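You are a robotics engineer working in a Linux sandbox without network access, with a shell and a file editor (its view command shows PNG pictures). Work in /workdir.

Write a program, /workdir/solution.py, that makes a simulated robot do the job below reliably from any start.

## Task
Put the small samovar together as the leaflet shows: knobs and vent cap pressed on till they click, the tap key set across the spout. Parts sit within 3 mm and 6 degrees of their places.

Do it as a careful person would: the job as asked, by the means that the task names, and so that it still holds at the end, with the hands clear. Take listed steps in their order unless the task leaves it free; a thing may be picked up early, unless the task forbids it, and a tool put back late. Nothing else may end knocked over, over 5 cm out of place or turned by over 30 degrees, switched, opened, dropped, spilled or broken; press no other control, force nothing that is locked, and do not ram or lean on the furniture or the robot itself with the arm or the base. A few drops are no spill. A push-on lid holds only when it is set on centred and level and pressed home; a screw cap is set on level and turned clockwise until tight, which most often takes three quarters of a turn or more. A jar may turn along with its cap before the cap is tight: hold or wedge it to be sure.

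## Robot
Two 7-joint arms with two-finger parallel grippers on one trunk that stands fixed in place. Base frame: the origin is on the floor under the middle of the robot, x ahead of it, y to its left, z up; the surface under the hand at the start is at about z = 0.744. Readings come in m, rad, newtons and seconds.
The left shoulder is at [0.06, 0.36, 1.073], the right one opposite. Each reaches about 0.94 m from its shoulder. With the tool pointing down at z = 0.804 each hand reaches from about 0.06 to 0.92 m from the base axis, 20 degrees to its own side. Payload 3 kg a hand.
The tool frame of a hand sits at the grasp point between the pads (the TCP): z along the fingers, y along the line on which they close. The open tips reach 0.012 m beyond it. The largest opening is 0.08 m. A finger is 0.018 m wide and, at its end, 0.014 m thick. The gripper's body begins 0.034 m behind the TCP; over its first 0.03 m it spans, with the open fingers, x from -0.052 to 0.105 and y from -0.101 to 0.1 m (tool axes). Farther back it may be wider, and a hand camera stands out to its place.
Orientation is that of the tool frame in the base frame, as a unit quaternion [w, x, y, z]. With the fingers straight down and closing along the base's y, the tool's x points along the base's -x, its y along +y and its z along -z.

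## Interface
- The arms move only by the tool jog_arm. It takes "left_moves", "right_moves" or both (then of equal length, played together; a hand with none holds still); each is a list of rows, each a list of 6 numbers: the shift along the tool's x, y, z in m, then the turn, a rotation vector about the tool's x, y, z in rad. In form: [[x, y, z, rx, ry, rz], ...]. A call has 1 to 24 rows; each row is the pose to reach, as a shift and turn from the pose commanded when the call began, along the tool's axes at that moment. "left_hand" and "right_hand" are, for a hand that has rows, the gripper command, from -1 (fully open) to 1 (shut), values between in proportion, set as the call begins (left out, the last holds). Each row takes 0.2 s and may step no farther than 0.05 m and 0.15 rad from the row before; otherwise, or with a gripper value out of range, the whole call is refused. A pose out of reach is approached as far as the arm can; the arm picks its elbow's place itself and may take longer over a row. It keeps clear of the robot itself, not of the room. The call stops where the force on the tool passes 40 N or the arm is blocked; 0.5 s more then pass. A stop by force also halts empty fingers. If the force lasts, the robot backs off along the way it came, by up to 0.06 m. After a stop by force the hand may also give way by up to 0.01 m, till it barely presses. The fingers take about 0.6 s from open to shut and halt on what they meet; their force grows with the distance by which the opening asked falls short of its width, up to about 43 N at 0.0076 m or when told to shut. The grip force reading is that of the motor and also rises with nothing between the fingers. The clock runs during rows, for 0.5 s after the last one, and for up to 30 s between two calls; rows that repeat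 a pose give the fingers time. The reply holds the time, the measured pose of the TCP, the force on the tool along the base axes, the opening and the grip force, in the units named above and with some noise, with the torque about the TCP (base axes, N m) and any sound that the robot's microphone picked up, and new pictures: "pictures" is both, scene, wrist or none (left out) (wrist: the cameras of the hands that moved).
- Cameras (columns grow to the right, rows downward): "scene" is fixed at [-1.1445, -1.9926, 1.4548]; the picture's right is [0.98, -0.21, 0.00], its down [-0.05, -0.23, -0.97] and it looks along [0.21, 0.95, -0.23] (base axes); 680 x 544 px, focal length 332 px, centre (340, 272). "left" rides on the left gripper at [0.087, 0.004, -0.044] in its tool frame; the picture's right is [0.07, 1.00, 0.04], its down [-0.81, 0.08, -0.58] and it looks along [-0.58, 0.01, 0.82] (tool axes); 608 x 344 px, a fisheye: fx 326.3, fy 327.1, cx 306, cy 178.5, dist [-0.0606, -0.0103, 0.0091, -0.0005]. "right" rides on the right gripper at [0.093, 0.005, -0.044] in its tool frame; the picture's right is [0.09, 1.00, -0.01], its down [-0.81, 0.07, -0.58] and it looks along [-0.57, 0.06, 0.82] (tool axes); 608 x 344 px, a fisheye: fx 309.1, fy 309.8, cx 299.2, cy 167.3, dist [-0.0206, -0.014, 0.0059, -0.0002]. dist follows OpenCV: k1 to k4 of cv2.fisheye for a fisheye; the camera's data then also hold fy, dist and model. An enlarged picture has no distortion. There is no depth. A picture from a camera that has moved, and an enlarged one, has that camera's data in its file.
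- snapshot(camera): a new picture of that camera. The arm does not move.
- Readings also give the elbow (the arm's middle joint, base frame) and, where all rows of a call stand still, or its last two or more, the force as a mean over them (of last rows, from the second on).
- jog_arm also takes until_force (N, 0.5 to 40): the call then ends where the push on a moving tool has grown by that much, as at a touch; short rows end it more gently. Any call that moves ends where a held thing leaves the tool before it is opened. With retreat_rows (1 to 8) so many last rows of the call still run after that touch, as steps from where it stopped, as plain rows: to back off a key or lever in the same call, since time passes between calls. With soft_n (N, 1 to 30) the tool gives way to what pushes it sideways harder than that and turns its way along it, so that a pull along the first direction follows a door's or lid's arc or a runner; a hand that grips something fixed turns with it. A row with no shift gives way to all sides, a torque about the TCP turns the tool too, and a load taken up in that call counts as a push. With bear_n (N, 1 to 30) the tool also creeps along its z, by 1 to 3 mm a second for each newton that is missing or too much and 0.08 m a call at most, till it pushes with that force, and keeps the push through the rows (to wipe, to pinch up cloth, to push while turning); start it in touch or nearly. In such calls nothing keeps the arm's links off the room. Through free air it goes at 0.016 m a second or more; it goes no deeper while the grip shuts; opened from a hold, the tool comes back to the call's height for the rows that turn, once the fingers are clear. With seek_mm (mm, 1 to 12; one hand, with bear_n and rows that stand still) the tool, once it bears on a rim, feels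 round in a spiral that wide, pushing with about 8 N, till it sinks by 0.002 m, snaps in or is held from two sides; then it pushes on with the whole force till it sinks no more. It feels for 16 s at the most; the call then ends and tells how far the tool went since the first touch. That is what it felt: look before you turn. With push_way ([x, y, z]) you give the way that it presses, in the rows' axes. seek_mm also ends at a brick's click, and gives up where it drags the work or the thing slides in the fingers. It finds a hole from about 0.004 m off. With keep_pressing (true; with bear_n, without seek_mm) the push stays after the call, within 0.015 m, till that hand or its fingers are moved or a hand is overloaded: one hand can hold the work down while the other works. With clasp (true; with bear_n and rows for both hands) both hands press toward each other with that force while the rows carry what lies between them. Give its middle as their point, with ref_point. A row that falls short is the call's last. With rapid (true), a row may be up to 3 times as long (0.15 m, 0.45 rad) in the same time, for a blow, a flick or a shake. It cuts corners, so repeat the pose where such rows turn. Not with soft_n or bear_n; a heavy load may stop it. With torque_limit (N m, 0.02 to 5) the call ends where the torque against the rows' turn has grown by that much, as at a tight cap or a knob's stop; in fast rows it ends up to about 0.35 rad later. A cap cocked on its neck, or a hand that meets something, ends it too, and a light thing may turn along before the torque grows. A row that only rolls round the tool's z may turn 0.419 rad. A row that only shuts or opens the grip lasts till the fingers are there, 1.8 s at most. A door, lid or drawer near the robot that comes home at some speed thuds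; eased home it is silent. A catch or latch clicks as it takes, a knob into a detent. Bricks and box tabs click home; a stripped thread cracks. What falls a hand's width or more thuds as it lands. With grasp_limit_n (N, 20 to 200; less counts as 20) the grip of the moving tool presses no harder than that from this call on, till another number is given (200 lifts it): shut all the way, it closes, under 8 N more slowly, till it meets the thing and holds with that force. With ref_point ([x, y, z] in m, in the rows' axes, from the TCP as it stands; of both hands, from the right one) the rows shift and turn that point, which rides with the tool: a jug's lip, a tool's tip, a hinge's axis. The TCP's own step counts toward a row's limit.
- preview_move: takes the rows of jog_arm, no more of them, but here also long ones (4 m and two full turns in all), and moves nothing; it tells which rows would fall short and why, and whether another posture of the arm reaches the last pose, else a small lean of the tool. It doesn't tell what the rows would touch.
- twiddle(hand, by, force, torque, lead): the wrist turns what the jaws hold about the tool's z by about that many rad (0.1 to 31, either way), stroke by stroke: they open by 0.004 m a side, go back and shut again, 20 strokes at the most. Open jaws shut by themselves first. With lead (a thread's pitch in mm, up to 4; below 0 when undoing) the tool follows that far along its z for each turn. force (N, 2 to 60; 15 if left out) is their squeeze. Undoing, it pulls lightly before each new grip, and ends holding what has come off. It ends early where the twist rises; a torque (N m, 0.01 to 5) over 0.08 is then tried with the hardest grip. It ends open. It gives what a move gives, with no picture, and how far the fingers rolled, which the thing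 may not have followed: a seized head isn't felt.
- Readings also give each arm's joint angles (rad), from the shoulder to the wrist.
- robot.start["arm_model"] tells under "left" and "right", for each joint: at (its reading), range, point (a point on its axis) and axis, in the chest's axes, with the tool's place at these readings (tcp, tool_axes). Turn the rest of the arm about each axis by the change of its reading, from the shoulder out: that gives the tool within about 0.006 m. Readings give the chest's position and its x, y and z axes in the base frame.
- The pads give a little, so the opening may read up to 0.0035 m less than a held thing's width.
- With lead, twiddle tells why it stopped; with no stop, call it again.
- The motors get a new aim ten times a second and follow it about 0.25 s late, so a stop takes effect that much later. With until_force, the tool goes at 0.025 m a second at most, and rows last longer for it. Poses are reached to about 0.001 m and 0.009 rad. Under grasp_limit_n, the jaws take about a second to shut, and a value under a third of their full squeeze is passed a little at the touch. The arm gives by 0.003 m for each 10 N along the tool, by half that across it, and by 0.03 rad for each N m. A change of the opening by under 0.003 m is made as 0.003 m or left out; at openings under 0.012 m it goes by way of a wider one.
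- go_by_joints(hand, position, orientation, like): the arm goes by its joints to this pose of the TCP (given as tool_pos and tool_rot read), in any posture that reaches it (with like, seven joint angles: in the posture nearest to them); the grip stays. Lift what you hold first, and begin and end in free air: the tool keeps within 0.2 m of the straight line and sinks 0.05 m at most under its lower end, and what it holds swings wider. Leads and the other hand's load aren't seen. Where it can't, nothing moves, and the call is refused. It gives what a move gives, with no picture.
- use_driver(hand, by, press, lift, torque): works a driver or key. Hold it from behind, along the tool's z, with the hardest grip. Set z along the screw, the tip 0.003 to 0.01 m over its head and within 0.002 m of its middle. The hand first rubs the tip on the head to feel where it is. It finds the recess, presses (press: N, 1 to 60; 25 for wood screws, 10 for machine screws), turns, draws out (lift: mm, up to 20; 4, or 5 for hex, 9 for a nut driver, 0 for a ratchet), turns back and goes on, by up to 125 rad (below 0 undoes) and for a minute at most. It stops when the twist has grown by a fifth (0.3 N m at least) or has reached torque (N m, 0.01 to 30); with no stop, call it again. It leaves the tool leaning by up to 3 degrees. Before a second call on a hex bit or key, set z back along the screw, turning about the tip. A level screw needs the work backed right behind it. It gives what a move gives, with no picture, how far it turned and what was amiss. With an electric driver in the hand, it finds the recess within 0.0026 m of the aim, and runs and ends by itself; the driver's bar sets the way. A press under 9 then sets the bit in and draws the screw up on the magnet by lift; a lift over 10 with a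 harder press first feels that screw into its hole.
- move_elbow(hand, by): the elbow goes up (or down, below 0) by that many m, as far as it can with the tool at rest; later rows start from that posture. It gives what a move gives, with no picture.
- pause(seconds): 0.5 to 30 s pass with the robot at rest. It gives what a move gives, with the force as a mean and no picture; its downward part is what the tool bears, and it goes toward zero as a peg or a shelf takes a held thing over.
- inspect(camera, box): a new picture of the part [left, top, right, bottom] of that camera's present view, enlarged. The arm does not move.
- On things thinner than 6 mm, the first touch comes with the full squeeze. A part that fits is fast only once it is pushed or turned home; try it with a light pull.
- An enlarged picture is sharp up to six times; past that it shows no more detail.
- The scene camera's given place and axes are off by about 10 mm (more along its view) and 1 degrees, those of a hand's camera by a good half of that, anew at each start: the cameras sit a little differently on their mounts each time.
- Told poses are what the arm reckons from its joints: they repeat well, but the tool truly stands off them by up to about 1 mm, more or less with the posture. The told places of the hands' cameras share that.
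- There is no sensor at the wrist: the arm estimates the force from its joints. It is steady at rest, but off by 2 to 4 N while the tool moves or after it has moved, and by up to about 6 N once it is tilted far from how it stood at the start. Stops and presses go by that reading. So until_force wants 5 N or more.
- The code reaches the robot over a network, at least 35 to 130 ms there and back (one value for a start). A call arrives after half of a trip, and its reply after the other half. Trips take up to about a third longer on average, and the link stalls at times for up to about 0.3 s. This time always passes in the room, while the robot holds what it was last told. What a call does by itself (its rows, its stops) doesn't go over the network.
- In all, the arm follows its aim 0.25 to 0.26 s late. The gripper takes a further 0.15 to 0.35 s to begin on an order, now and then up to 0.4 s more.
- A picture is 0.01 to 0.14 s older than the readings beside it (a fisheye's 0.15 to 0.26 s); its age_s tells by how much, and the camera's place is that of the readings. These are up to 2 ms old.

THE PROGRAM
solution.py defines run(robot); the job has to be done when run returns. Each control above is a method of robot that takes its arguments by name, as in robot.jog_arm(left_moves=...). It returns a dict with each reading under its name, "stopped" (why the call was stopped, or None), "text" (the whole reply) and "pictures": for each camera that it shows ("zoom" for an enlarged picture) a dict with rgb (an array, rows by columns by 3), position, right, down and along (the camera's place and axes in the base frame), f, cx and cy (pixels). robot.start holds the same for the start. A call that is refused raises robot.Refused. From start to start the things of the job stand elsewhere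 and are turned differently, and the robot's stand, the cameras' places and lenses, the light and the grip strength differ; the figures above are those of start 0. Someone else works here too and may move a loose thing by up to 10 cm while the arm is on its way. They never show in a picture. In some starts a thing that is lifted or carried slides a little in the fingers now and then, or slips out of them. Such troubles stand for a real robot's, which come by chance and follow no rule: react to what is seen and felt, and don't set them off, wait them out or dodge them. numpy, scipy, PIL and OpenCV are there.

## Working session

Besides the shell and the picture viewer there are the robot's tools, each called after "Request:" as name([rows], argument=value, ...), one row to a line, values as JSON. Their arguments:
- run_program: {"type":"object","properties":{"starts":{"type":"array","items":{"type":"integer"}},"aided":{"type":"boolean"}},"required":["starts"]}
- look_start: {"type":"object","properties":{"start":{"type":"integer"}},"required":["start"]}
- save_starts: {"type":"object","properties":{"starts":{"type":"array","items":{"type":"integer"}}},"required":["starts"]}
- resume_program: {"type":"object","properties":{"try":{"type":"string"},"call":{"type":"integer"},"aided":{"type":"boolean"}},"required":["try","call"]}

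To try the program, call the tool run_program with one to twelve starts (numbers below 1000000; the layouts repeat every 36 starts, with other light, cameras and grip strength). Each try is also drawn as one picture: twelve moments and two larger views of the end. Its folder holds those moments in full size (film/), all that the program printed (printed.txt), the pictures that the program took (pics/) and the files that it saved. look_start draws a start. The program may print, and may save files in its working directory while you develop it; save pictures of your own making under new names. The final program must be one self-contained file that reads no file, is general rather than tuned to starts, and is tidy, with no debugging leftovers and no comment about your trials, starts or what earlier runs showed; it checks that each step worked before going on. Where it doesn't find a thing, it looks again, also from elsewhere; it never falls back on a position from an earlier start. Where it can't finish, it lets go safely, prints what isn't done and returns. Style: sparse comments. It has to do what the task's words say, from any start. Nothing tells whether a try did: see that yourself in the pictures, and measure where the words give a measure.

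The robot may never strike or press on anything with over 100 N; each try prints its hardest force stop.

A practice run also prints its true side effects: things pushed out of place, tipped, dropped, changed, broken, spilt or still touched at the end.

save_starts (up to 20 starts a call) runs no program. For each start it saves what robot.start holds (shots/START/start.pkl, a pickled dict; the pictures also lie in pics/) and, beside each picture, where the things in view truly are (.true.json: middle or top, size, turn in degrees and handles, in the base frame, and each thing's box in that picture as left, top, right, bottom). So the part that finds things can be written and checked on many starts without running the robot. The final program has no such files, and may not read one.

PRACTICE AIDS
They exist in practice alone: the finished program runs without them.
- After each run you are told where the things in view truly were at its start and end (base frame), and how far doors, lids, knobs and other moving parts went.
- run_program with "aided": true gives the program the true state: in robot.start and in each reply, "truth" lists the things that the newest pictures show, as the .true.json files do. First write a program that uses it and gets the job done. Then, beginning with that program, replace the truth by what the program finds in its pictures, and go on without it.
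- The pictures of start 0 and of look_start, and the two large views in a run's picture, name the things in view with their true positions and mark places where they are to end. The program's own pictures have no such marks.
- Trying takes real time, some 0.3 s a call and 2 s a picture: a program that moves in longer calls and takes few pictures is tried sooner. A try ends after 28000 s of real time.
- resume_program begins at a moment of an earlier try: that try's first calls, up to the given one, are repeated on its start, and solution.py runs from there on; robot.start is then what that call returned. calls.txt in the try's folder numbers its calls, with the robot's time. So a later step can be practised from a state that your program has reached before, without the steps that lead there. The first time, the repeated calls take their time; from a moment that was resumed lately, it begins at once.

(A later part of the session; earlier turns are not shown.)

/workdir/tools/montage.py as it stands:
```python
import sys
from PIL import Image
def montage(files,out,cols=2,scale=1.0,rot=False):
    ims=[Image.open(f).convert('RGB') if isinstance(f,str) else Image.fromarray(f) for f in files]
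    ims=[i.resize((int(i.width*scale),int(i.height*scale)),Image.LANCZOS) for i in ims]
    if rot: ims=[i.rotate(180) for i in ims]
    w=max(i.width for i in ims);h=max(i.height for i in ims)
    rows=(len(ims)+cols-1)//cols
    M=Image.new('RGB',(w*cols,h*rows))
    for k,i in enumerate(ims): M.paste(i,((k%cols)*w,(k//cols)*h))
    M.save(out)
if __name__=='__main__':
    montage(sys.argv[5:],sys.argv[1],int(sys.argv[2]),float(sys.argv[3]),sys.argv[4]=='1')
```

View /workdir/view/m1.png

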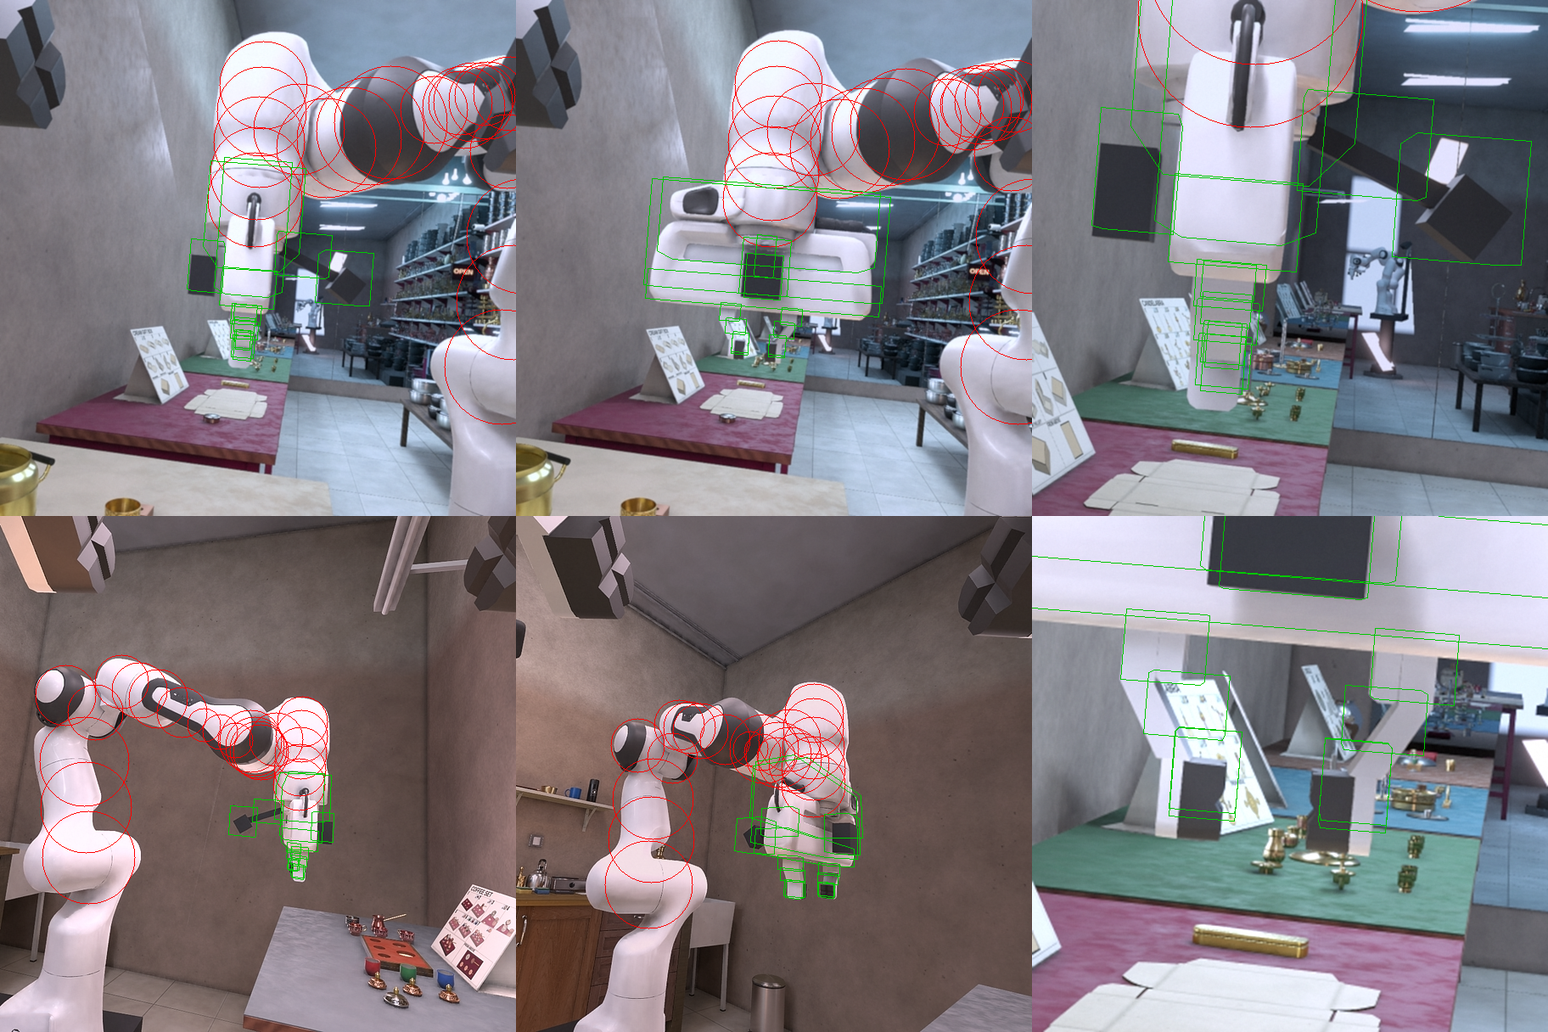

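```bash
cd /workdir && ls -la . src tools runs && cat src/a_head.py src/b_lathe.py src/c_kit.py
```

```text
.:
total 44
drwxr-xr-x  9 agent agent 4096 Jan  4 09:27 .
drwxr-xr-x 22 root  root  4096 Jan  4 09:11 ..
drwxr-xr-x  2 agent agent 4096 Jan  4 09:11 pics
drwxr-xr-x  7 agent agent 4096 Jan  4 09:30 runs
drwxr-xr-x 23 agent agent 4096 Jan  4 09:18 shots
-rw-r--r--  1 agent agent 7214 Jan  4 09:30 solution.py
drwxr-xr-x  2 agent agent 4096 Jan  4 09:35 src
drwxr-xr-x  3 agent agent 4096 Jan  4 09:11 start0
drwxr-xr-x  2 agent agent 4096 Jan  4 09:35 tools
drwxr-xr-x  2 agent agent 4096 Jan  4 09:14 view

runs:
total 28
drwxr-xr-x 7 agent agent 4096 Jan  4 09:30 .
drwxr-xr-x 9 agent agent 4096 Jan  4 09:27 ..
drwxr-xr-x 4 agent agent 4096 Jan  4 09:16 002_start0
drwxr-xr-x 4 agent agent 4096 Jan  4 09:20 004_start0
drwxr-xr-x 4 agent agent 4096 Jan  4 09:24 005_start0
drwxr-xr-x 4 agent agent 4096 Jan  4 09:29 006_start0
drwxr-xr-x 4 agent agent 4096 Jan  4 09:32 007_start0

src:
total 44
drwxr-xr-x 2 agent agent 4096 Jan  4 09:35 .
drwxr-xr-x 9 agent agent 4096 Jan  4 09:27 ..
-rw-r--r-- 1 agent agent 1716 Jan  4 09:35 a_head.py
-rw-r--r-- 1 agent agent 4200 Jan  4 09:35 b_lathe.py
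-rw-r--r-- 1 agent agent 3478 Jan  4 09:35 c_kit.py
-rw-r--r-- 1 agent agent 9199 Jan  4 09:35 d_vision.py
-rw-r--r-- 1 agent agent 5828 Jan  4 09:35 f_kin.py

tools:
total 100
drwxr-xr-x 2 agent agent  4096 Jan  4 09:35 .
drwxr-xr-x 9 agent agent  4096 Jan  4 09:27 ..
-rw-r--r-- 1 agent agent 13386 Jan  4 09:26 P0.pkl
-rw-r--r-- 1 agent agent 19420 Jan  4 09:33 P1.pkl
-rw-r--r-- 1 agent agent  3188 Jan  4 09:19 base0.py
-rw-r--r-- 1 agent agent  1423 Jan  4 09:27 exp.py
-rw-r--r-- 1 agent agent  3317 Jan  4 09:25 fitgeo.py
-rw-r--r-- 1 agent agent  2714 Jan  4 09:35 geo.py
-rw-r--r-- 1 agent agent  3865 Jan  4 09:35 lathe_old.py
-rw-r--r-- 1 agent agent  1009 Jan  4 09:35 lib.py
-rw-r--r-- 1 agent agent   648 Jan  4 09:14 montage.py
-rw-r--r-- 1 agent agent  1878 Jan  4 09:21 t1.py
-rw-r--r-- 1 agent agent   498 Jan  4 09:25 t2.py
-rw-r--r-- 1 agent agent  3207 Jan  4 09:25 t3.py
-rw-r--r-- 1 agent agent  1360 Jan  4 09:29 t4.py
-rw-r--r-- 1 agent agent  1043 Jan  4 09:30 t5.py
-rw-r--r-- 1 agent agent  2407 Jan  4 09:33 t6.py
-rw-r--r-- 1 agent agent   837 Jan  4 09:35 t7.py
"""Assembles the small samovar with two arms, guided by the hand cameras and by touch."""
import cv2
import numpy as np
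from scipy import ndimage
from scipy.spatial.transform import Rotation

MM = 1e-3
DEG = np.pi / 180
UP = np.array([0.0, 0.0, 1.0])
DOWN = np.diag([-1.0, 1.0, -1.0])
STRAIGHT_ELBOW = 0.62


class Failed(Exception):
    """A step could not be done."""


# ---------------------------------------------------------------- geometry

def rot(v):
    return cv2.Rodrigues(np.asarray(v, float))[0]


def rot_x(a):
    return rot([a, 0, 0])


def rot_y(a):
    return rot([0, a, 0])


def rot_z(a):
    return rot([0, 0, a])


def rotvec(R):
    return Rotation.from_matrix(R).as_rotvec()


def frame(p=(0, 0, 0), R=None):
    T = np.eye(4)
    T[:3, 3] = p
    if R is not None:
        T[:3, :3] = R
    return T


def inv(T):
    return frame(-T[:3, :3].T @ T[:3, 3], T[:3, :3].T)


def carry(T, X):
    return np.asarray(X, float) @ T[:3, :3].T + T[:3, 3]


def shifted(T, d):
    return frame(T[:3, 3] + d, T[:3, :3])


def norm(v):
    return np.linalg.norm(v, axis=-1)


def unit(v):
    return v / (norm(v)[..., None] + 1e-12)


def wrap(a):
    return (a + np.pi) % (2 * np.pi) - np.pi


def heading(v):
    return np.arctan2(v[1], v[0])


def angle(a, b):
    return np.arccos(np.clip(unit(a) @ unit(b), -1, 1))


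def turn_onto(a, b):
    """The least rotation that takes direction a to direction b."""
    return rot(unit(np.cross(a, b)) * angle(a, b))


def between(A, B, t):
    w = rotvec(A[:3, :3].T @ B[:3, :3])
    return frame(A[:3, 3] + t * (B[:3, 3] - A[:3, 3]), A[:3, :3] @ rot(t * w))


def apart(A, B):
    return norm(A[:3, 3] - B[:3, 3]), norm(rotvec(A[:3, :3].T @ B[:3, :3]))


# ---------------------------------------------------------------- shapes

class Lathe:
    """A solid of revolution. The profile runs anticlockwise in (radius, height), in mm."""

    def __init__(self, profile, at=(0, 0, 0), R=None, crease=35):
        p = np.array(profile, float) * MM
        self.T = frame(np.array(at) * MM, R)
        self.Ti = inv(self.T)
        self.a, self.b = p, np.roll(p, -1, 0)
        d = unit(self.b - self.a)
        self.n = np.c_[d[:, 1], -d[:, 0]]
        before = np.roll(d, 1, 0)
        self.convex = before[:, 0] * d[:, 1] - before[:, 1] * d[:, 0] > 0
        self.sharp = (before * d).sum(1) < np.cos(crease * DEG)
        self.face = self.a[:, 0] + self.b[:, 0] > 0

    def edges(self, eye, step):
        """Points, tangents and an outline flag for the edges that face the eye."""
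        e = carry(self.Ti, eye)
        rho, phi = np.hypot(e[0], e[1]), heading(e)
        amp = self.n[:, 0] * rho
        off = self.n[:, 1] * (e[2] - self.a[:, 1]) - self.n[:, 0] * self.a[:, 0]
        count = np.ceil(2 * np.pi * self.a[:, 0] / step).astype(int)
        i, t = spread(count)
        t = 2 * np.pi * t
        here = amp[i] * np.cos(t) + off[i] > 0
        before = amp[i - 1] * np.cos(t) + off[i - 1] > 0
        outline = (here != before) & self.convex[i]
        keep = outline | (here & before & self.sharp[i])
        i, t, outline = i[keep], t[keep] + phi, outline[keep]
        rings = revolve(self.a[i], t)
        along_rings = np.c_[-np.sin(t), np.cos(t), 0 * t]

        grazed = self.face & (np.abs(off) < np.abs(amp))
        i, u = spread(np.round(norm(self.b - self.a) / step + 0.2).astype(int) * grazed)
        t = np.arccos(-off[i] / amp[i])
        i, u, t = np.r_[i, i], np.r_[u, u], phi + np.r_[t, -t]
        d = self.b[i] - self.a[i]
        flanks = revolve(self.a[i] + u[:, None] * d, t)
        tangents = np.r_[along_rings, revolve(unit(d), t)] @ self.T[:3, :3].T
        return carry(self.T, np.r_[rings, flanks]), tangents, np.r_[outline, np.ones(len(t), bool)]

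    def hides(self, X, eye, skip=0.5 * MM):
        """Whether the solid lies between each point and the eye."""
        X = carry(self.Ti, X)
        D = unit(carry(self.Ti, eye) - X)
        n = self.n[self.face]
        a = self.a[self.face] - 0.02 * MM * n
        d = (self.b - self.a)[self.face]
        nr, nz = np.where(np.abs(n[:, 0]) < 1e-3, 1e-3, n[:, 0]), n[:, 1]
        r0 = a[:, 0] - nz / nr * (X[:, 2:] - a[:, 1])
        r1 = -nz / nr * D[:, 2:]
        A = (D[:, :2] ** 2).sum(1)[:, None] - r1 ** 2 + 1e-15
        B = (X[:, :2] * D[:, :2]).sum(1)[:, None] - r0 * r1
        disc = B ** 2 - A * ((X[:, :2] ** 2).sum(1)[:, None] - r0 ** 2)
        root = np.sqrt(np.maximum(disc, 0))
        hit = np.zeros(len(X), bool)
        for t in ((-B - root) / A, (-B + root) / A):
            u = ((r0 + r1 * t - a[:, 0]) * d[:, 0] + (X[:, 2:] + D[:, 2:] * t - a[:, 1]) * d[:, 1])
            hit |= ((disc > 0) & (t > skip) & (u >= 0) & (u <= (d ** 2).sum(1))).any(1)
        return hit

    def surface(self, step):
        i, u = spread(np.floor(norm(self.b - self.a) / step).astype(int) * self.face)
        rz = np.r_[self.a, self.a[i] + u[:, None] * (self.b - self.a)[i]]
        i, t = spread(np.ceil(2 * np.pi * rz[:, 0] / step + 4).astype(int))
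        return carry(self.T, revolve(rz[i], 2 * np.pi * t))

    def rings(self, n=20):
        t = np.arange(n) * 2 * np.pi / n
        X = revolve(np.repeat(self.a, n, 0), np.tile(t, len(self.a)))
        return carry(self.T, X).reshape(len(self.a), n, 3)


def spread(count):
    """For each index, so many evenly spaced fractions of one."""
    i = np.repeat(np.arange(len(count)), count)
    k = np.arange(len(i)) - np.repeat(np.cumsum(count) - count, count)
    return i, (k + 0.5) / count[i]


def revolve(rz, t):
    return np.c_[rz[:, 0] * np.cos(t), rz[:, 0] * np.sin(t), rz[:, 1]]


def rod(radius, length, at, R=None):
    h = length / 2
    return Lathe([(0, -h), (radius, -h), (radius, h), (0, h)], at, R)


def hoop(radius, wire, at):
    t = (np.arange(10) + 0.25) * np.pi / 5
    return Lathe(np.c_[radius + wire * np.cos(t), wire * np.sin(t)], at, rot_y(np.pi / 2), crease=90)


class Shape:
    """A part made of lathes, with its origin in the middle of its foot and z along its axis."""

    def __init__(self, lathes, scale):
        self.lathes, self.scale = lathes, scale
        self.rings = [lathe.rings() * scale for lathe in lathes]
        self.corners = np.concatenate(self.rings).reshape(-1, 3)
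        self.height = self.corners[:, 2].max()
        self.middle = np.array([0, 0, self.height / 2])
        self.radius = norm(self.corners - self.middle).max()
        self.cloud = scale * np.concatenate([lathe.surface(7 * MM) for lathe in lathes])

    def edges(self, eye, step):
        found = [lathe.edges(eye / self.scale, step / self.scale) for lathe in self.lathes]
        X, tangents, outline = map(np.concatenate, zip(*found))
        return X * self.scale, tangents, outline

    def hides(self, X, eye):
        hidden = np.zeros(len(X), bool)
        for lathe in self.lathes:
            hidden[~hidden] = lathe.hides(X[~hidden] / self.scale, eye / self.scale)
        return hidden


def make_kit(scale):
    """The parts' shapes. The body's x points along the spout, the lid's toward the vent."""
    level = rot_y(np.pi / 2)
    pin = [(0, 13), (2.72, 13), (2.72, 20), (1.8, 22), (0, 22)]
    kit = {
        "body": [
            Lathe([(0, 50), (33, 50), (61, 66.3), (70.2, 79.1), (75.9, 104.4), (75.9, 144.9),
                   (73.2, 160.5), (70.4, 165.7), (63.3, 171.8), (64, 178.1), (63, 178.1),
                   (62, 171.8), (72, 154), (72, 103), (51, 61), (17, 53), (17, 217),
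                   (16.5, 218.1), (15.7, 218.1), (15.7, 61), (0, 61)], crease=55),
            Lathe([(0, 66), (6.1, 66), (10.5, 72), (10.5, 95), (11.5, 98), (7.15, 98),
                   (6.15, 97), (6.15, 72), (0, 72)], (118, 0, 0), crease=40),
            rod(5.3, 50, (0, 102, 152), level), rod(5.3, 50, (0, -102, 152), level),
            rod(5.8, 44, (88, 0, 82), level)],
        "key": [
            Lathe([(0, 0), (4, 0), (5.48, 2), (5.48, 22), (8.96, 22), (8.96, 25), (4, 28),
                   (0, 28)], crease=40),
            hoop(6.4, 2.5, (0, 7.5, 36)), hoop(6.4, 2.5, (0, -7.5, 36)), hoop(6.4, 2.5, (0, 0, 46))],
        "basket": [
            Lathe([(0, 0), (11.5, 0), (13.3, 3), (13.3, 50), (16.96, 50), (16.96, 62), (13.95, 62),
                   (12.2, 60), (12.2, 2), (0, 2)])],
        "lid": [
            Lathe([(19, 11), (56, 7), (57.5, 0), (58.5, 0), (59.7, 1.5), (59.7, 6), (66, 6), (66, 9),
                   (57.8, 13), (22, 13), (22, 28), (21, 29), (18, 29), (18, 12)]),
            Lathe(pin, (0, 47, 0)), Lathe(pin, (0, -47, 0)),
            Lathe([(0, 13), (4.47, 13), (4.47, 19), (3.3, 21), (0, 21)], (47, 0, 0))],
        "knob": [
            Lathe([(0, 10), (3.35, 10), (3.35, 1), (4.35, 0), (6.96, 0), (6.96, 4), (8.93, 7),
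                   (8.93, 18), (5.96, 22), (0, 22)], crease=40)],
        "cap": [
            Lathe([(0, 9), (5.1, 9), (5.1, 1), (6.1, 0), (8.46, 0), (8.46, 12), (5.5, 14.5), (0, 15)],
                  crease=40)],
        "damper": [
            Lathe([(0, 0), (11.1, 0), (12.3, 1.5), (12.3, 7), (16.96, 7), (16.96, 9), (6.5, 12),
                   (6.5, 22), (4, 25), (0, 25)], crease=45)],
        "crown": [
            Lathe([(23.3, 0), (25.8, 0), (25.8, 13), (24.5, 15), (24.5, 39), (28.95, 47.5),
                   (28.95, 62), (27.9, 62), (27.9, 47.5), (23.3, 39.3)], crease=45)],
    }
    return {name: Shape(lathes, scale) for name, lathes in kit.items()}
```

```bash
cd /workdir && cat src/d_vision.py src/f_kin.py tools/lib.py tools/base0.py
```

```text
# ---------------------------------------------------------------- vision

class Camera:
    """How a hand camera truly sits against its told place."""

    def __init__(self):
        self.error = np.eye(4)


class View:
    """One picture with its camera model."""

    def __init__(self, picture, camera):
        u, _, v = np.linalg.svd(np.c_[picture["right"], picture["down"], picture["along"]])
        self.told = frame(picture["position"], u @ v)
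        self.camera = camera
        self.rgb = np.asarray(picture["rgb"], np.uint8)
        self.size = np.array(self.rgb.shape[1::-1])
        self.f = np.array([picture["f"], picture.get("fy", picture["f"])])
        self.centre = np.array([picture["cx"], picture["cy"]])
        self.dist = picture["dist"] if picture.get("model") == "fisheye" else None
        self.tone = cv2.GaussianBlur(16 * np.sqrt(self.rgb.astype(np.float32) + 8), (0, 0), 0.8)
        self._gaps, self._pull = None, {}

    @property
    def T(self):
        return self.told @ self.camera.error

    @property
    def eye(self):
        return self.T[:3, 3]

    def bend(self, t):
        return t * np.polyval(np.r_[self.dist[::-1], 1], t * t)

    def pixels(self, Y):
        """Pixels of points given in the camera's own frame."""
        if self.dist is None:
            return self.centre + self.f * Y[..., :2] / np.maximum(Y[..., 2:], 1e-3)
        r = norm(Y[..., :2])[..., None] + 1e-12
        t = np.minimum(np.arctan2(r, Y[..., 2:]), 1.5)
        return self.centre + self.f * self.bend(t) * Y[..., :2] / r

    def project(self, X):
        return self.pixels(carry(inv(self.T), X))

    def inside(self, uv, border=3):
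        return ((uv >= border) & (uv <= self.size - 1 - border)).all(-1)

    def pixel_size(self, X):
        return norm(X - self.eye) / self.f[0]

    def gaps(self):
        """Distance in pixels to the nearest edge, for each of eight edge directions."""
        if self._gaps is None:
            gx, gy = (cv2.Scharr(self.tone, cv2.CV_32F, a, 1 - a, scale=1 / 32) for a in (1, 0))
            xx, yy, xy = (gx * gx).sum(2), (gy * gy).sum(2), (gx * gy).sum(2)
            way = 0.5 * np.arctan2(2 * xy, xx - yy)
            size = 20 * np.sqrt((xx + yy + np.hypot(xx - yy, 2 * xy)) / 2)
            low = max(40.0, 3.5 * float(np.percentile(size, 25)))
            edge = cv2.Canny((size * np.cos(way)).astype(np.int16), (size * np.sin(way)).astype(np.int16),
                             low, 1.7 * low, L2gradient=True) > 0
            self._gaps = np.array([
                cv2.distanceTransform((~edge | (np.cos(2 * way - k * np.pi / 4) < 0.72)).astype(np.uint8),
                                      cv2.DIST_L2, 3) for k in range(8)])
        return self._gaps

    def pull(self, blur):
        """Nearness to an edge by direction, lessened where edges crowd."""
        if blur not in self._pull:
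            near = np.exp(-0.5 * (np.minimum(self.gaps(), 6 * blur) / blur) ** 2)
            box = (int(12 * blur) | 1,) * 2
            self._pull = {blur: np.array([m - 0.6 * cv2.blur(m, box) for m in near])}
        return self._pull[blur]

    def silhouette(self, shape, T):
        mask = np.zeros(self.rgb.shape[:2], np.uint8)
        for rings in shape.rings:
            uv = np.clip(self.project(carry(T, rings)), -4000, 4000).round().astype(np.int32)
            for a, b in zip(uv, uv[1:]):
                cv2.fillConvexPoly(mask, cv2.convexHull(np.r_[a, b]), 1)
        return mask


class Trace:
    """The edges of a posed shape that a view should show."""

    def __init__(self, shape, T, view, others=(), count=170):
        eye = carry(np.linalg.inv(T), view.eye)
        pixel = view.pixel_size(carry(T, shape.middle))
        step = max(min(shape.radius, 250 * pixel) * 2 * np.pi / count, pixel)
        X, tangents, outline = shape.edges(eye, step)
        keep = view.inside(view.project(carry(T, X)))
        keep[keep] = ~shape.hides(X[keep], eye)
        for other, pose in others:
            keep[keep] = ~other.hides(carry(inv(pose) @ T, X[keep]), carry(inv(pose), view.eye))
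        self.view, self.X = view, X[keep]
        self.uv = view.project(carry(T, self.X))
        along = unit(view.project(carry(T, self.X + 1e-4 * tangents[keep])) - self.uv)
        self.normal = np.c_[-along[:, 1], along[:, 0]]
        self.way = np.round(heading(self.normal.T) * 8 / np.pi).astype(int) % 8
        self.weight = np.where(outline[keep], 1.0, 0.5)

    def support(self):
        """The share of these edges that the picture has."""
        u, v = self.uv.round().astype(int).T
        near = np.exp(-0.5 * (self.view.gaps()[self.way, v, u] / 1.6) ** 2)
        return (near * self.weight).sum() / (self.weight.sum() + 5)

    def slide(self, shifts, blur):
        """How well the edges match at each of many pixel shifts."""
        uv = (self.uv.round().astype(int) + shifts.round().astype(int)[:, None])
        seen = self.view.inside(uv, 0)
        uv[~seen] = 0
        near = self.view.pull(blur)[self.way, uv[..., 1], uv[..., 0]] * seen
        return near @ self.weight / (self.weight.sum() + 5)

    def offsets(self, reach):
        """How far along its normal each point's edge lies, and how much it counts."""
        if not len(self.X):
            return np.zeros(0), np.zeros(0)
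        k = np.arange(-reach - 1, reach + 1.01, 0.5)
        line = self.uv[:, None] + self.normal[:, None] * k[:, None]
        side = (self.normal[:, ::-1] * [1.3, -1.3])[:, None]
        tone = sum(cv2.remap(self.view.tone, (line + s * side).astype(np.float32), None, cv2.INTER_LINEAR,
                             borderMode=cv2.BORDER_REPLICATE) for s in (-1, 0, 1)) / 3
        g = norm(tone[:, 2:] - tone[:, :-2])
        a, b, c, k = g[:, :-2], g[:, 1:-1], g[:, 2:], k[2:-2]
        merit = ((b >= c) & (b > a)) * b / (b + 12) * np.exp(-0.5 * (k / (0.7 * reach)) ** 2)
        best = np.arange(len(g)), merit.argmax(1)
        a, b, c = a[best], b[best], c[best]
        off = k[best[1]] + 0.25 * np.clip((a - c) / np.minimum(a - 2 * b + c, -1e-6), -1, 1)
        trust = (merit[best] > 0) * np.clip((b - 2) / 4, 0, 1)
        return off, self.weight * trust / (1 + (off / max(0.7, reach / 2.5)) ** 2) ** 2


def nudged(T, pivot, x, axes=np.eye(3)):
    """T shifted by x[:3] and turned by x[3:] about a point of its own, both along the given axes."""
    c = carry(T, pivot)
    R = rot(axes @ x[3:6])
    return frame(c - R @ c + axes @ x[:3], R) @ T


def adjust(shape, views, place, x, doubt, reaches, others=(), count=170):
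    """Fits parameters x to the pictures' edges. place(x, k) is the shape's pose for view k."""
    x = np.array(x, float)
    for reach in reaches:
        H, g = np.diag(doubt ** -2.0), -x / doubt ** 2
        for k, view in enumerate(views):
            trace = Trace(shape, place(x, k), view, others, count)
            off, weight = trace.offsets(reach)
            moved = np.array([carry(place(x + 1e-5 * e, k), trace.X) for e in np.eye(len(x))])
            J = ((view.project(moved) - trace.uv) * trace.normal).sum(2) / 1e-5
            weight = weight / max(2.0, reach / 2) ** 2
            H, g = H + (J * weight) @ J.T, g + J @ (weight * off)
        x += np.linalg.solve(H, g)
    return x


def disc_grid(radius, step):
    k = np.arange(-np.floor(radius / step), np.floor(radius / step) + 1) * step
    points = np.stack(np.meshgrid(k, k), -1).reshape(-1, 2)
    return points[norm(points) <= radius]


def scan(shape, guesses, views, radius, level, others=()):
    """Slides each guess about, level or across the view. Gives (score, guess, shift), best first."""
    middle = carry(guesses[0], shape.middle)
    pixel = min(view.pixel_size(middle) for view in views)
    blur = float(np.clip(np.round(max(shape.radius / 40, radius / 30) / pixel), 2, 6))
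    across = unit(np.cross(middle - views[0].eye, views[0].T[:3, 1]))
    plane = np.eye(3)[:2] if level else np.array([across, unit(np.cross(across, middle - views[0].eye))])
    shifts = disc_grid(radius, 1.2 * blur * pixel) @ plane
    found = []
    for T in guesses:
        middle = carry(T, shape.middle)
        score = np.mean([Trace(shape, T, view, others, 90).slide(
            view.project(middle + shifts) - view.project(middle), blur) for view in views], 0)
        found.append((score.max(), T, shifts[score.argmax()]))
    return sorted(found, key=lambda f: -f[0])


def locate(shape, guesses, views, radius, doubt, level=True, axes=np.eye(3), others=(), tries=3):
    """The pose near one of the guesses that fits the views best, and its support.

    doubt gives how far the truth may be from a guess along and about the axes, in mm and degrees.
    """
    doubt = np.array(doubt) * np.repeat([MM, DEG], 3)
    fits = []
    for _, guess, shift in scan(shape, guesses, views, radius, level, others)[:tries]:
        def place(x, _=0):
            return nudged(guess, shape.middle, x, axes)
        start = np.r_[shift @ axes, 0, 0, 0]
        T = place(adjust(shape, views, place, start, doubt, (12, 8, 6, 4, 3, 2, 2), others))
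        fits.append((T, np.mean([Trace(shape, T, view, others).support() for view in views])))
    return max(fits, key=lambda f: f[1])


# ---------------------------------------------------------------- arms

class Chain:
    """An arm's kinematics, for many postures at once."""

    def __init__(self, model, chest):
        self.points = carry(chest, model["point"])
        self.axes = unit(np.array(model["axis"])) @ chest[:3, :3].T
        self.tool = chest @ frame(model["tcp"], rot(rotvec(np.array(model["tool_axes"]).T)))
        self.zero = np.array(model["at"])
        self.low, self.high = np.array(model["range"]).T
        self.shoulder = self.points[0]
        self.side = np.sign(self.shoulder[1])
        self.skews = [np.cross(np.eye(3), axis) for axis in self.axes]

    def forward(self, q):
        """Tool poses, and the joints' points and axes."""
        R, p = np.tile(np.eye(3), (len(q), 1, 1)), np.zeros((len(q), 3))
        P, A = np.empty((2, len(q), 7, 3))
        for j, K in enumerate(self.skews):
            P[:, j], A[:, j] = R @ self.points[j] + p, R @ self.axes[j]
            t = (q[:, j] - self.zero[j])[:, None, None]
            R = R @ (np.eye(3) + np.sin(t) * K + (1 - np.cos(t)) * (K @ K))
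            p = P[:, j] - R @ self.points[j]
        T = np.tile(np.eye(4), (len(q), 1, 1))
        T[:, :3, :3], T[:, :3, 3] = R, p
        return T @ self.tool, P, A

    def follow(self, q, paths):
        """The joint angles along each path of poses, and how much room they keep (rad)."""
        q = np.array(np.broadcast_to(q, (len(paths), 7)))
        track, room = [], []
        for goal in paths.swapaxes(0, 1):
            before = q
            for _ in range(3):
                T, P, A = self.forward(q)
                E = goal[:, :3, :3] @ T[:, :3, :3].swapaxes(1, 2)
                twist = (E - E.swapaxes(1, 2))[:, [2, 0, 1], [1, 2, 0]] / 2
                miss = np.c_[goal[:, :3, 3] - T[:, :3, 3], twist]
                J = np.concatenate([np.cross(A, T[:, None, :3, 3] - P), A], 2)
                step = J @ np.linalg.solve(J.swapaxes(1, 2) @ J + 1e-5 * np.eye(6), miss[..., None])
                q = q + np.clip(step[..., 0], -0.4, 0.4)
            limits = np.minimum(q - self.low, self.high - q).min(1)
            lost = (norm(miss) > 0.004) | (np.abs(q - before).max(1) > 0.7)
            room.append(np.where(lost, -1, np.minimum(limits, q[:, 3] - STRAIGHT_ELBOW)))
            track.append(q)
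        return np.stack(track, 1), np.stack(room, 1)

    def spheres(self, q):
        """Centres and radii of spheres that cover the links."""
        T, P, A = self.forward(q)
        wrist, elbow, bulge = P[:, 5], P[:, 3], A[:, 5]
        back = A[:, 4] * np.sign(((elbow - wrist) * A[:, 4]).sum(1))[:, None]
        balls = [(T[:, :3, 3] - d * T[:, :3, 2], 0.047) for d in (0.135, 0.16, 0.19, 0.22, 0.245)]
        balls += [(wrist + d * bulge, 0.057) for d in (-0.01, 0.025, 0.055, 0.08)]
        balls += [((wrist + balls[3][0]) / 2, 0.05)]
        balls += [(wrist + d * back + 0.08 * bulge, 0.038) for d in (0.06, 0.1, 0.14)]
        balls += [(wrist + 0.18 * back + 0.04 * bulge, 0.055)]
        balls += [(wrist + d * back, 0.062) for d in (0.22, 0.27, 0.32)]
        balls += [(elbow + d * A[:, 3], 0.07) for d in (-0.05, 0.05)]
        balls += [(elbow + t * (P[:, 0] - elbow), 0.1) for t in (0.4, 0.7, 1)]
        return np.stack([c for c, _ in balls], 1), np.array([r for _, r in balls])

    def stance(self, T):
        """Poses as position, lean and a heading that doesn't wrap within the wrist's range."""
        z = T[..., :3, 2]
        lean = unit(np.cross(-UP, z)) * np.arccos(np.clip(-z[..., 2:], -1, 1))
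        x = Rotation.from_rotvec(-lean).apply(-T[..., :3, 0])
        middle = heading((T[..., :3, 3] - 0.2 * z - self.shoulder).T) - self.side * np.pi / 4
        turn = middle + wrap(heading(x.T) - middle)
        return np.concatenate([T[..., :3, 3], lean, turn[..., None]], -1)

    def paths(self, start, goals, height, draw_in=0.0):
        """Paths that rise to a height, cross over and come down, drawn in toward the shoulder."""
        b = self.stance(goals)
        a = np.broadcast_to(self.stance(start), b.shape)
        tops = []
        for end in (a, b):
            top = end.copy()
            top[:, 2] = np.maximum(top[:, 2], height)
            inward = unit(self.shoulder[:2] - top[:, :2])
            top[:, :2] += inward * draw_in * (top[:, 2:3] - end[:, 2:3])
            tops.append(top)
        s = np.concatenate([np.linspace(a, tops[0], 8, endpoint=False, axis=1),
                            np.linspace(tops[0], tops[1], 22, endpoint=False, axis=1),
                            np.linspace(tops[1], b, 9, axis=1)], 1)
        flat = s.reshape(-1, 7)
        T = np.tile(np.eye(4), (len(flat), 1, 1))
        turned = Rotation.from_rotvec(flat[:, 3:6]) * Rotation.from_rotvec(flat[:, 6:] * UP)
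        T[:, :3, :3], T[:, :3, 3] = turned.as_matrix() @ DOWN, flat[:, :3]
        return T.reshape(len(b), -1, 4, 4)


def hand_boxes(opening):
    """Boxes that cover the hand, margins included, as (centre, half size) in the tool frame."""
    y = opening / MM / 2
    fingers = [(-9.5, 9.5, y, y + 15, -7, 10.5), (-7.5, 7.5, y, y + 15, -7, 12.5),
               (-11, 11, y + 4, y + 22, -20, -6), (-12, 12, y + 10, y + 28, -34, -18)]
    boxes = fingers + [(a, b, -d, -c, e, f) for a, b, c, d, e, f in fingers] + [
        (-20, 20, -106, 106, -60, -32.5), (-25, 25, -107, 107, -140, -45),
        (-36, 36, -95, 95, -140, -75), (-55, -25, -20, 20, -90, -44),
        (68, 112, -20, 20, -90, -42), (25, 75, -10, 10, -105, -66)]
    boxes = np.array(boxes).reshape(-1, 3, 2) * MM
    return boxes.mean(2), (boxes[..., 1] - boxes[..., 0]) / 2


def hand_corners(opening):
    centre, half = hand_boxes(opening)
    signs = np.array([(a, b, c) for a in (-1, 1) for b in (-1, 1) for c in (-1, 1)])
    return centre[:, None] + half[:, None] * signs


import pickle,glob,sys,json,time,os
for _f in sorted(glob.glob('/workdir/src/*.py')): exec(compile(open(_f).read(),_f,'exec'))
from PIL import Image
sys.path.insert(0,'/workdir/tools')
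from montage import montage
np.set_printoptions(precision=4,suppress=True,linewidth=160)
def loadpic(f):
    p=json.load(open(f[:-4]+'.json'));p['rgb']=np.array(Image.open(f).convert('RGB'))
    if 'dist' in p:p['dist']=np.array(p['dist'])
    return p
def draw(v,items,k=1,others=()):
    im=cv2.resize(v.rgb,None,fx=k,fy=k,interpolation=cv2.INTER_CUBIC)
    for shape,T in items:
        t=Trace(shape,T,v,others)
        for q,o in zip(t.uv,t.weight):
            cv2.circle(im,tuple(np.round(((q+0.5)*k-0.5)*16).astype(int)),14,(0,255,0) if o==1 else (0,200,255),-1,cv2.LINE_AA,4)
    return im
def truth(s):
    seen={}
    for c in ['scene','left','right']:
        for t in json.load(open(f'/workdir/shots/{s}/pics/000_{c}.true.json'))['things']: seen[(t['name'],tuple(t['centre']))]=t
    return list(seen.values())
import numpy as np, cv2, pickle
from PIL import Image
from scipy.spatial.transform import Rotation as Rot

def Rq(q): return Rot.from_quat([q[1],q[2],q[3],q[0]]).as_matrix()
def Rz(a): return Rot.from_rotvec([0,0,a]).as_matrix()
def Ry(a): return Rot.from_rotvec([0,a,0]).as_matrix()
def Rx(a): return Rot.from_rotvec([a,0,0]).as_matrix()
DOWN=np.diag([-1.,1,-1])
def project(p,X):
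    X=np.atleast_2d(X)-np.asarray(p['position'])
    x=X@np.asarray(p['right']);y=X@np.asarray(p['down']);z=X@np.asarray(p['along'])
    if p.get('model')=='fisheye':
        r=np.hypot(x,y)+1e-12;t=np.arctan2(r,z);k=p['dist']
        d=t*(1+k[0]*t**2+k[1]*t**4+k[2]*t**6+k[3]*t**8)
        return np.c_[p['cx']+p['f']*d*x/r,p['cy']+p['fy']*d*y/r]
    return np.c_[p['cx']+p['f']*x/z,p['cy']+p.get('fy',p['f'])*y/z]
class B:
    def __init__(s,robot):
        s.r=robot;s.last=robot.start;s.n=0
    def pose(s,h): return np.array(s.last[h+'_tool_pos']),Rq(s.last[h+'_tool_rot'])
    def move(s,h,p,R=None,step=0.04,grip=None,**kw):
        p0,R0=s.pose(h)
        if R is None:R=R0
        d=R0.T@(np.array(p)-p0);rv=Rot.from_matrix(R0.T@R).as_rotvec()
        n=max(1,int(np.ceil(max(np.linalg.norm(d)/step,np.linalg.norm(rv)/0.14))))
        rows=[list(np.r_[d,rv]*(i+1)/n) for i in range(n)][:24]
        a={h+'_moves':rows}
        if grip is not None:a[h+'_hand']=grip
        s.last=s.r.jog_arm(**a,**kw)
        if s.last['stopped']:print('stopped',s.last['stopped'])
        elif n>24: return s.move(h,p,R,step,grip,**kw)
        return s.last
    def save(s,name,pic,extra=None):
        Image.fromarray(pic['rgb']).save(name+'.png')
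        pickle.dump((pic,extra),open(name+'.pkl','wb'))
    def snap(s,h,name):
        r=s.r.snapshot(camera=h);s.save(name,r['pictures'][h],r.get('truth'));return r['pictures'][h]
    def zoom(s,h,pic,X,w,name,hh=None):
        u,v=project(pic,X)[0];hh=hh or w
        try:
            r=s.r.inspect(camera=h,box=[int(u-w/2),int(v-hh/2),int(u+w/2),int(v+hh/2)])
        except s.r.Refused as e:
            print('refused',name,e);return
        z=r['pictures']['zoom'];print(name,{k:(v if k!='rgb' else v.shape) for k,v in z.items()})
        s.save(name,z,r.get('truth'));return z
    def look(s,h,X,az,el,d):
        tilt=np.radians(55-el);az=np.radians(az);el=np.radians(el)
        R=Rz(az)@Ry(-tilt)@DOWN
        c=np.array(X)-d*np.array([np.cos(el)*np.cos(az),np.cos(el)*np.sin(az),-np.sin(el)])
        return c-R@[0.09,0,-0.044],R
    def cam(s,h):
        p0=s.r.start['pictures'][h];t0=np.array(s.r.start[h+'_tool_pos']);R0=Rq(s.r.start[h+'_tool_rot'])
        t,R=s.pose(h);M=R@R0.T;p=dict(p0)
        p['position']=t+M@(p0['position']-t0)
        for k in('right','down','along'):p[k]=M@p0[k]
        return p
    def shot(s,h,X,size,name):
        pic=s.cam(h);u,v=project(pic,X)[0]
        w=int(np.clip(size/np.linalg.norm(pic['position']-X)*pic['f'],40,344))
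        l=int(np.clip(u-w/2,0,608-w));t=int(np.clip(v-w/2,0,344-w))
        r=s.r.inspect(camera=h,box=[l,t,l+w,t+w]);z=r['pictures']['zoom']
        s.save(name,z,dict(hand=h,box=[l,t,l+w,t+w],last={k:v for k,v in s.last.items() if k!='pictures'},keys=list(r.keys()),text=r['text']))
```

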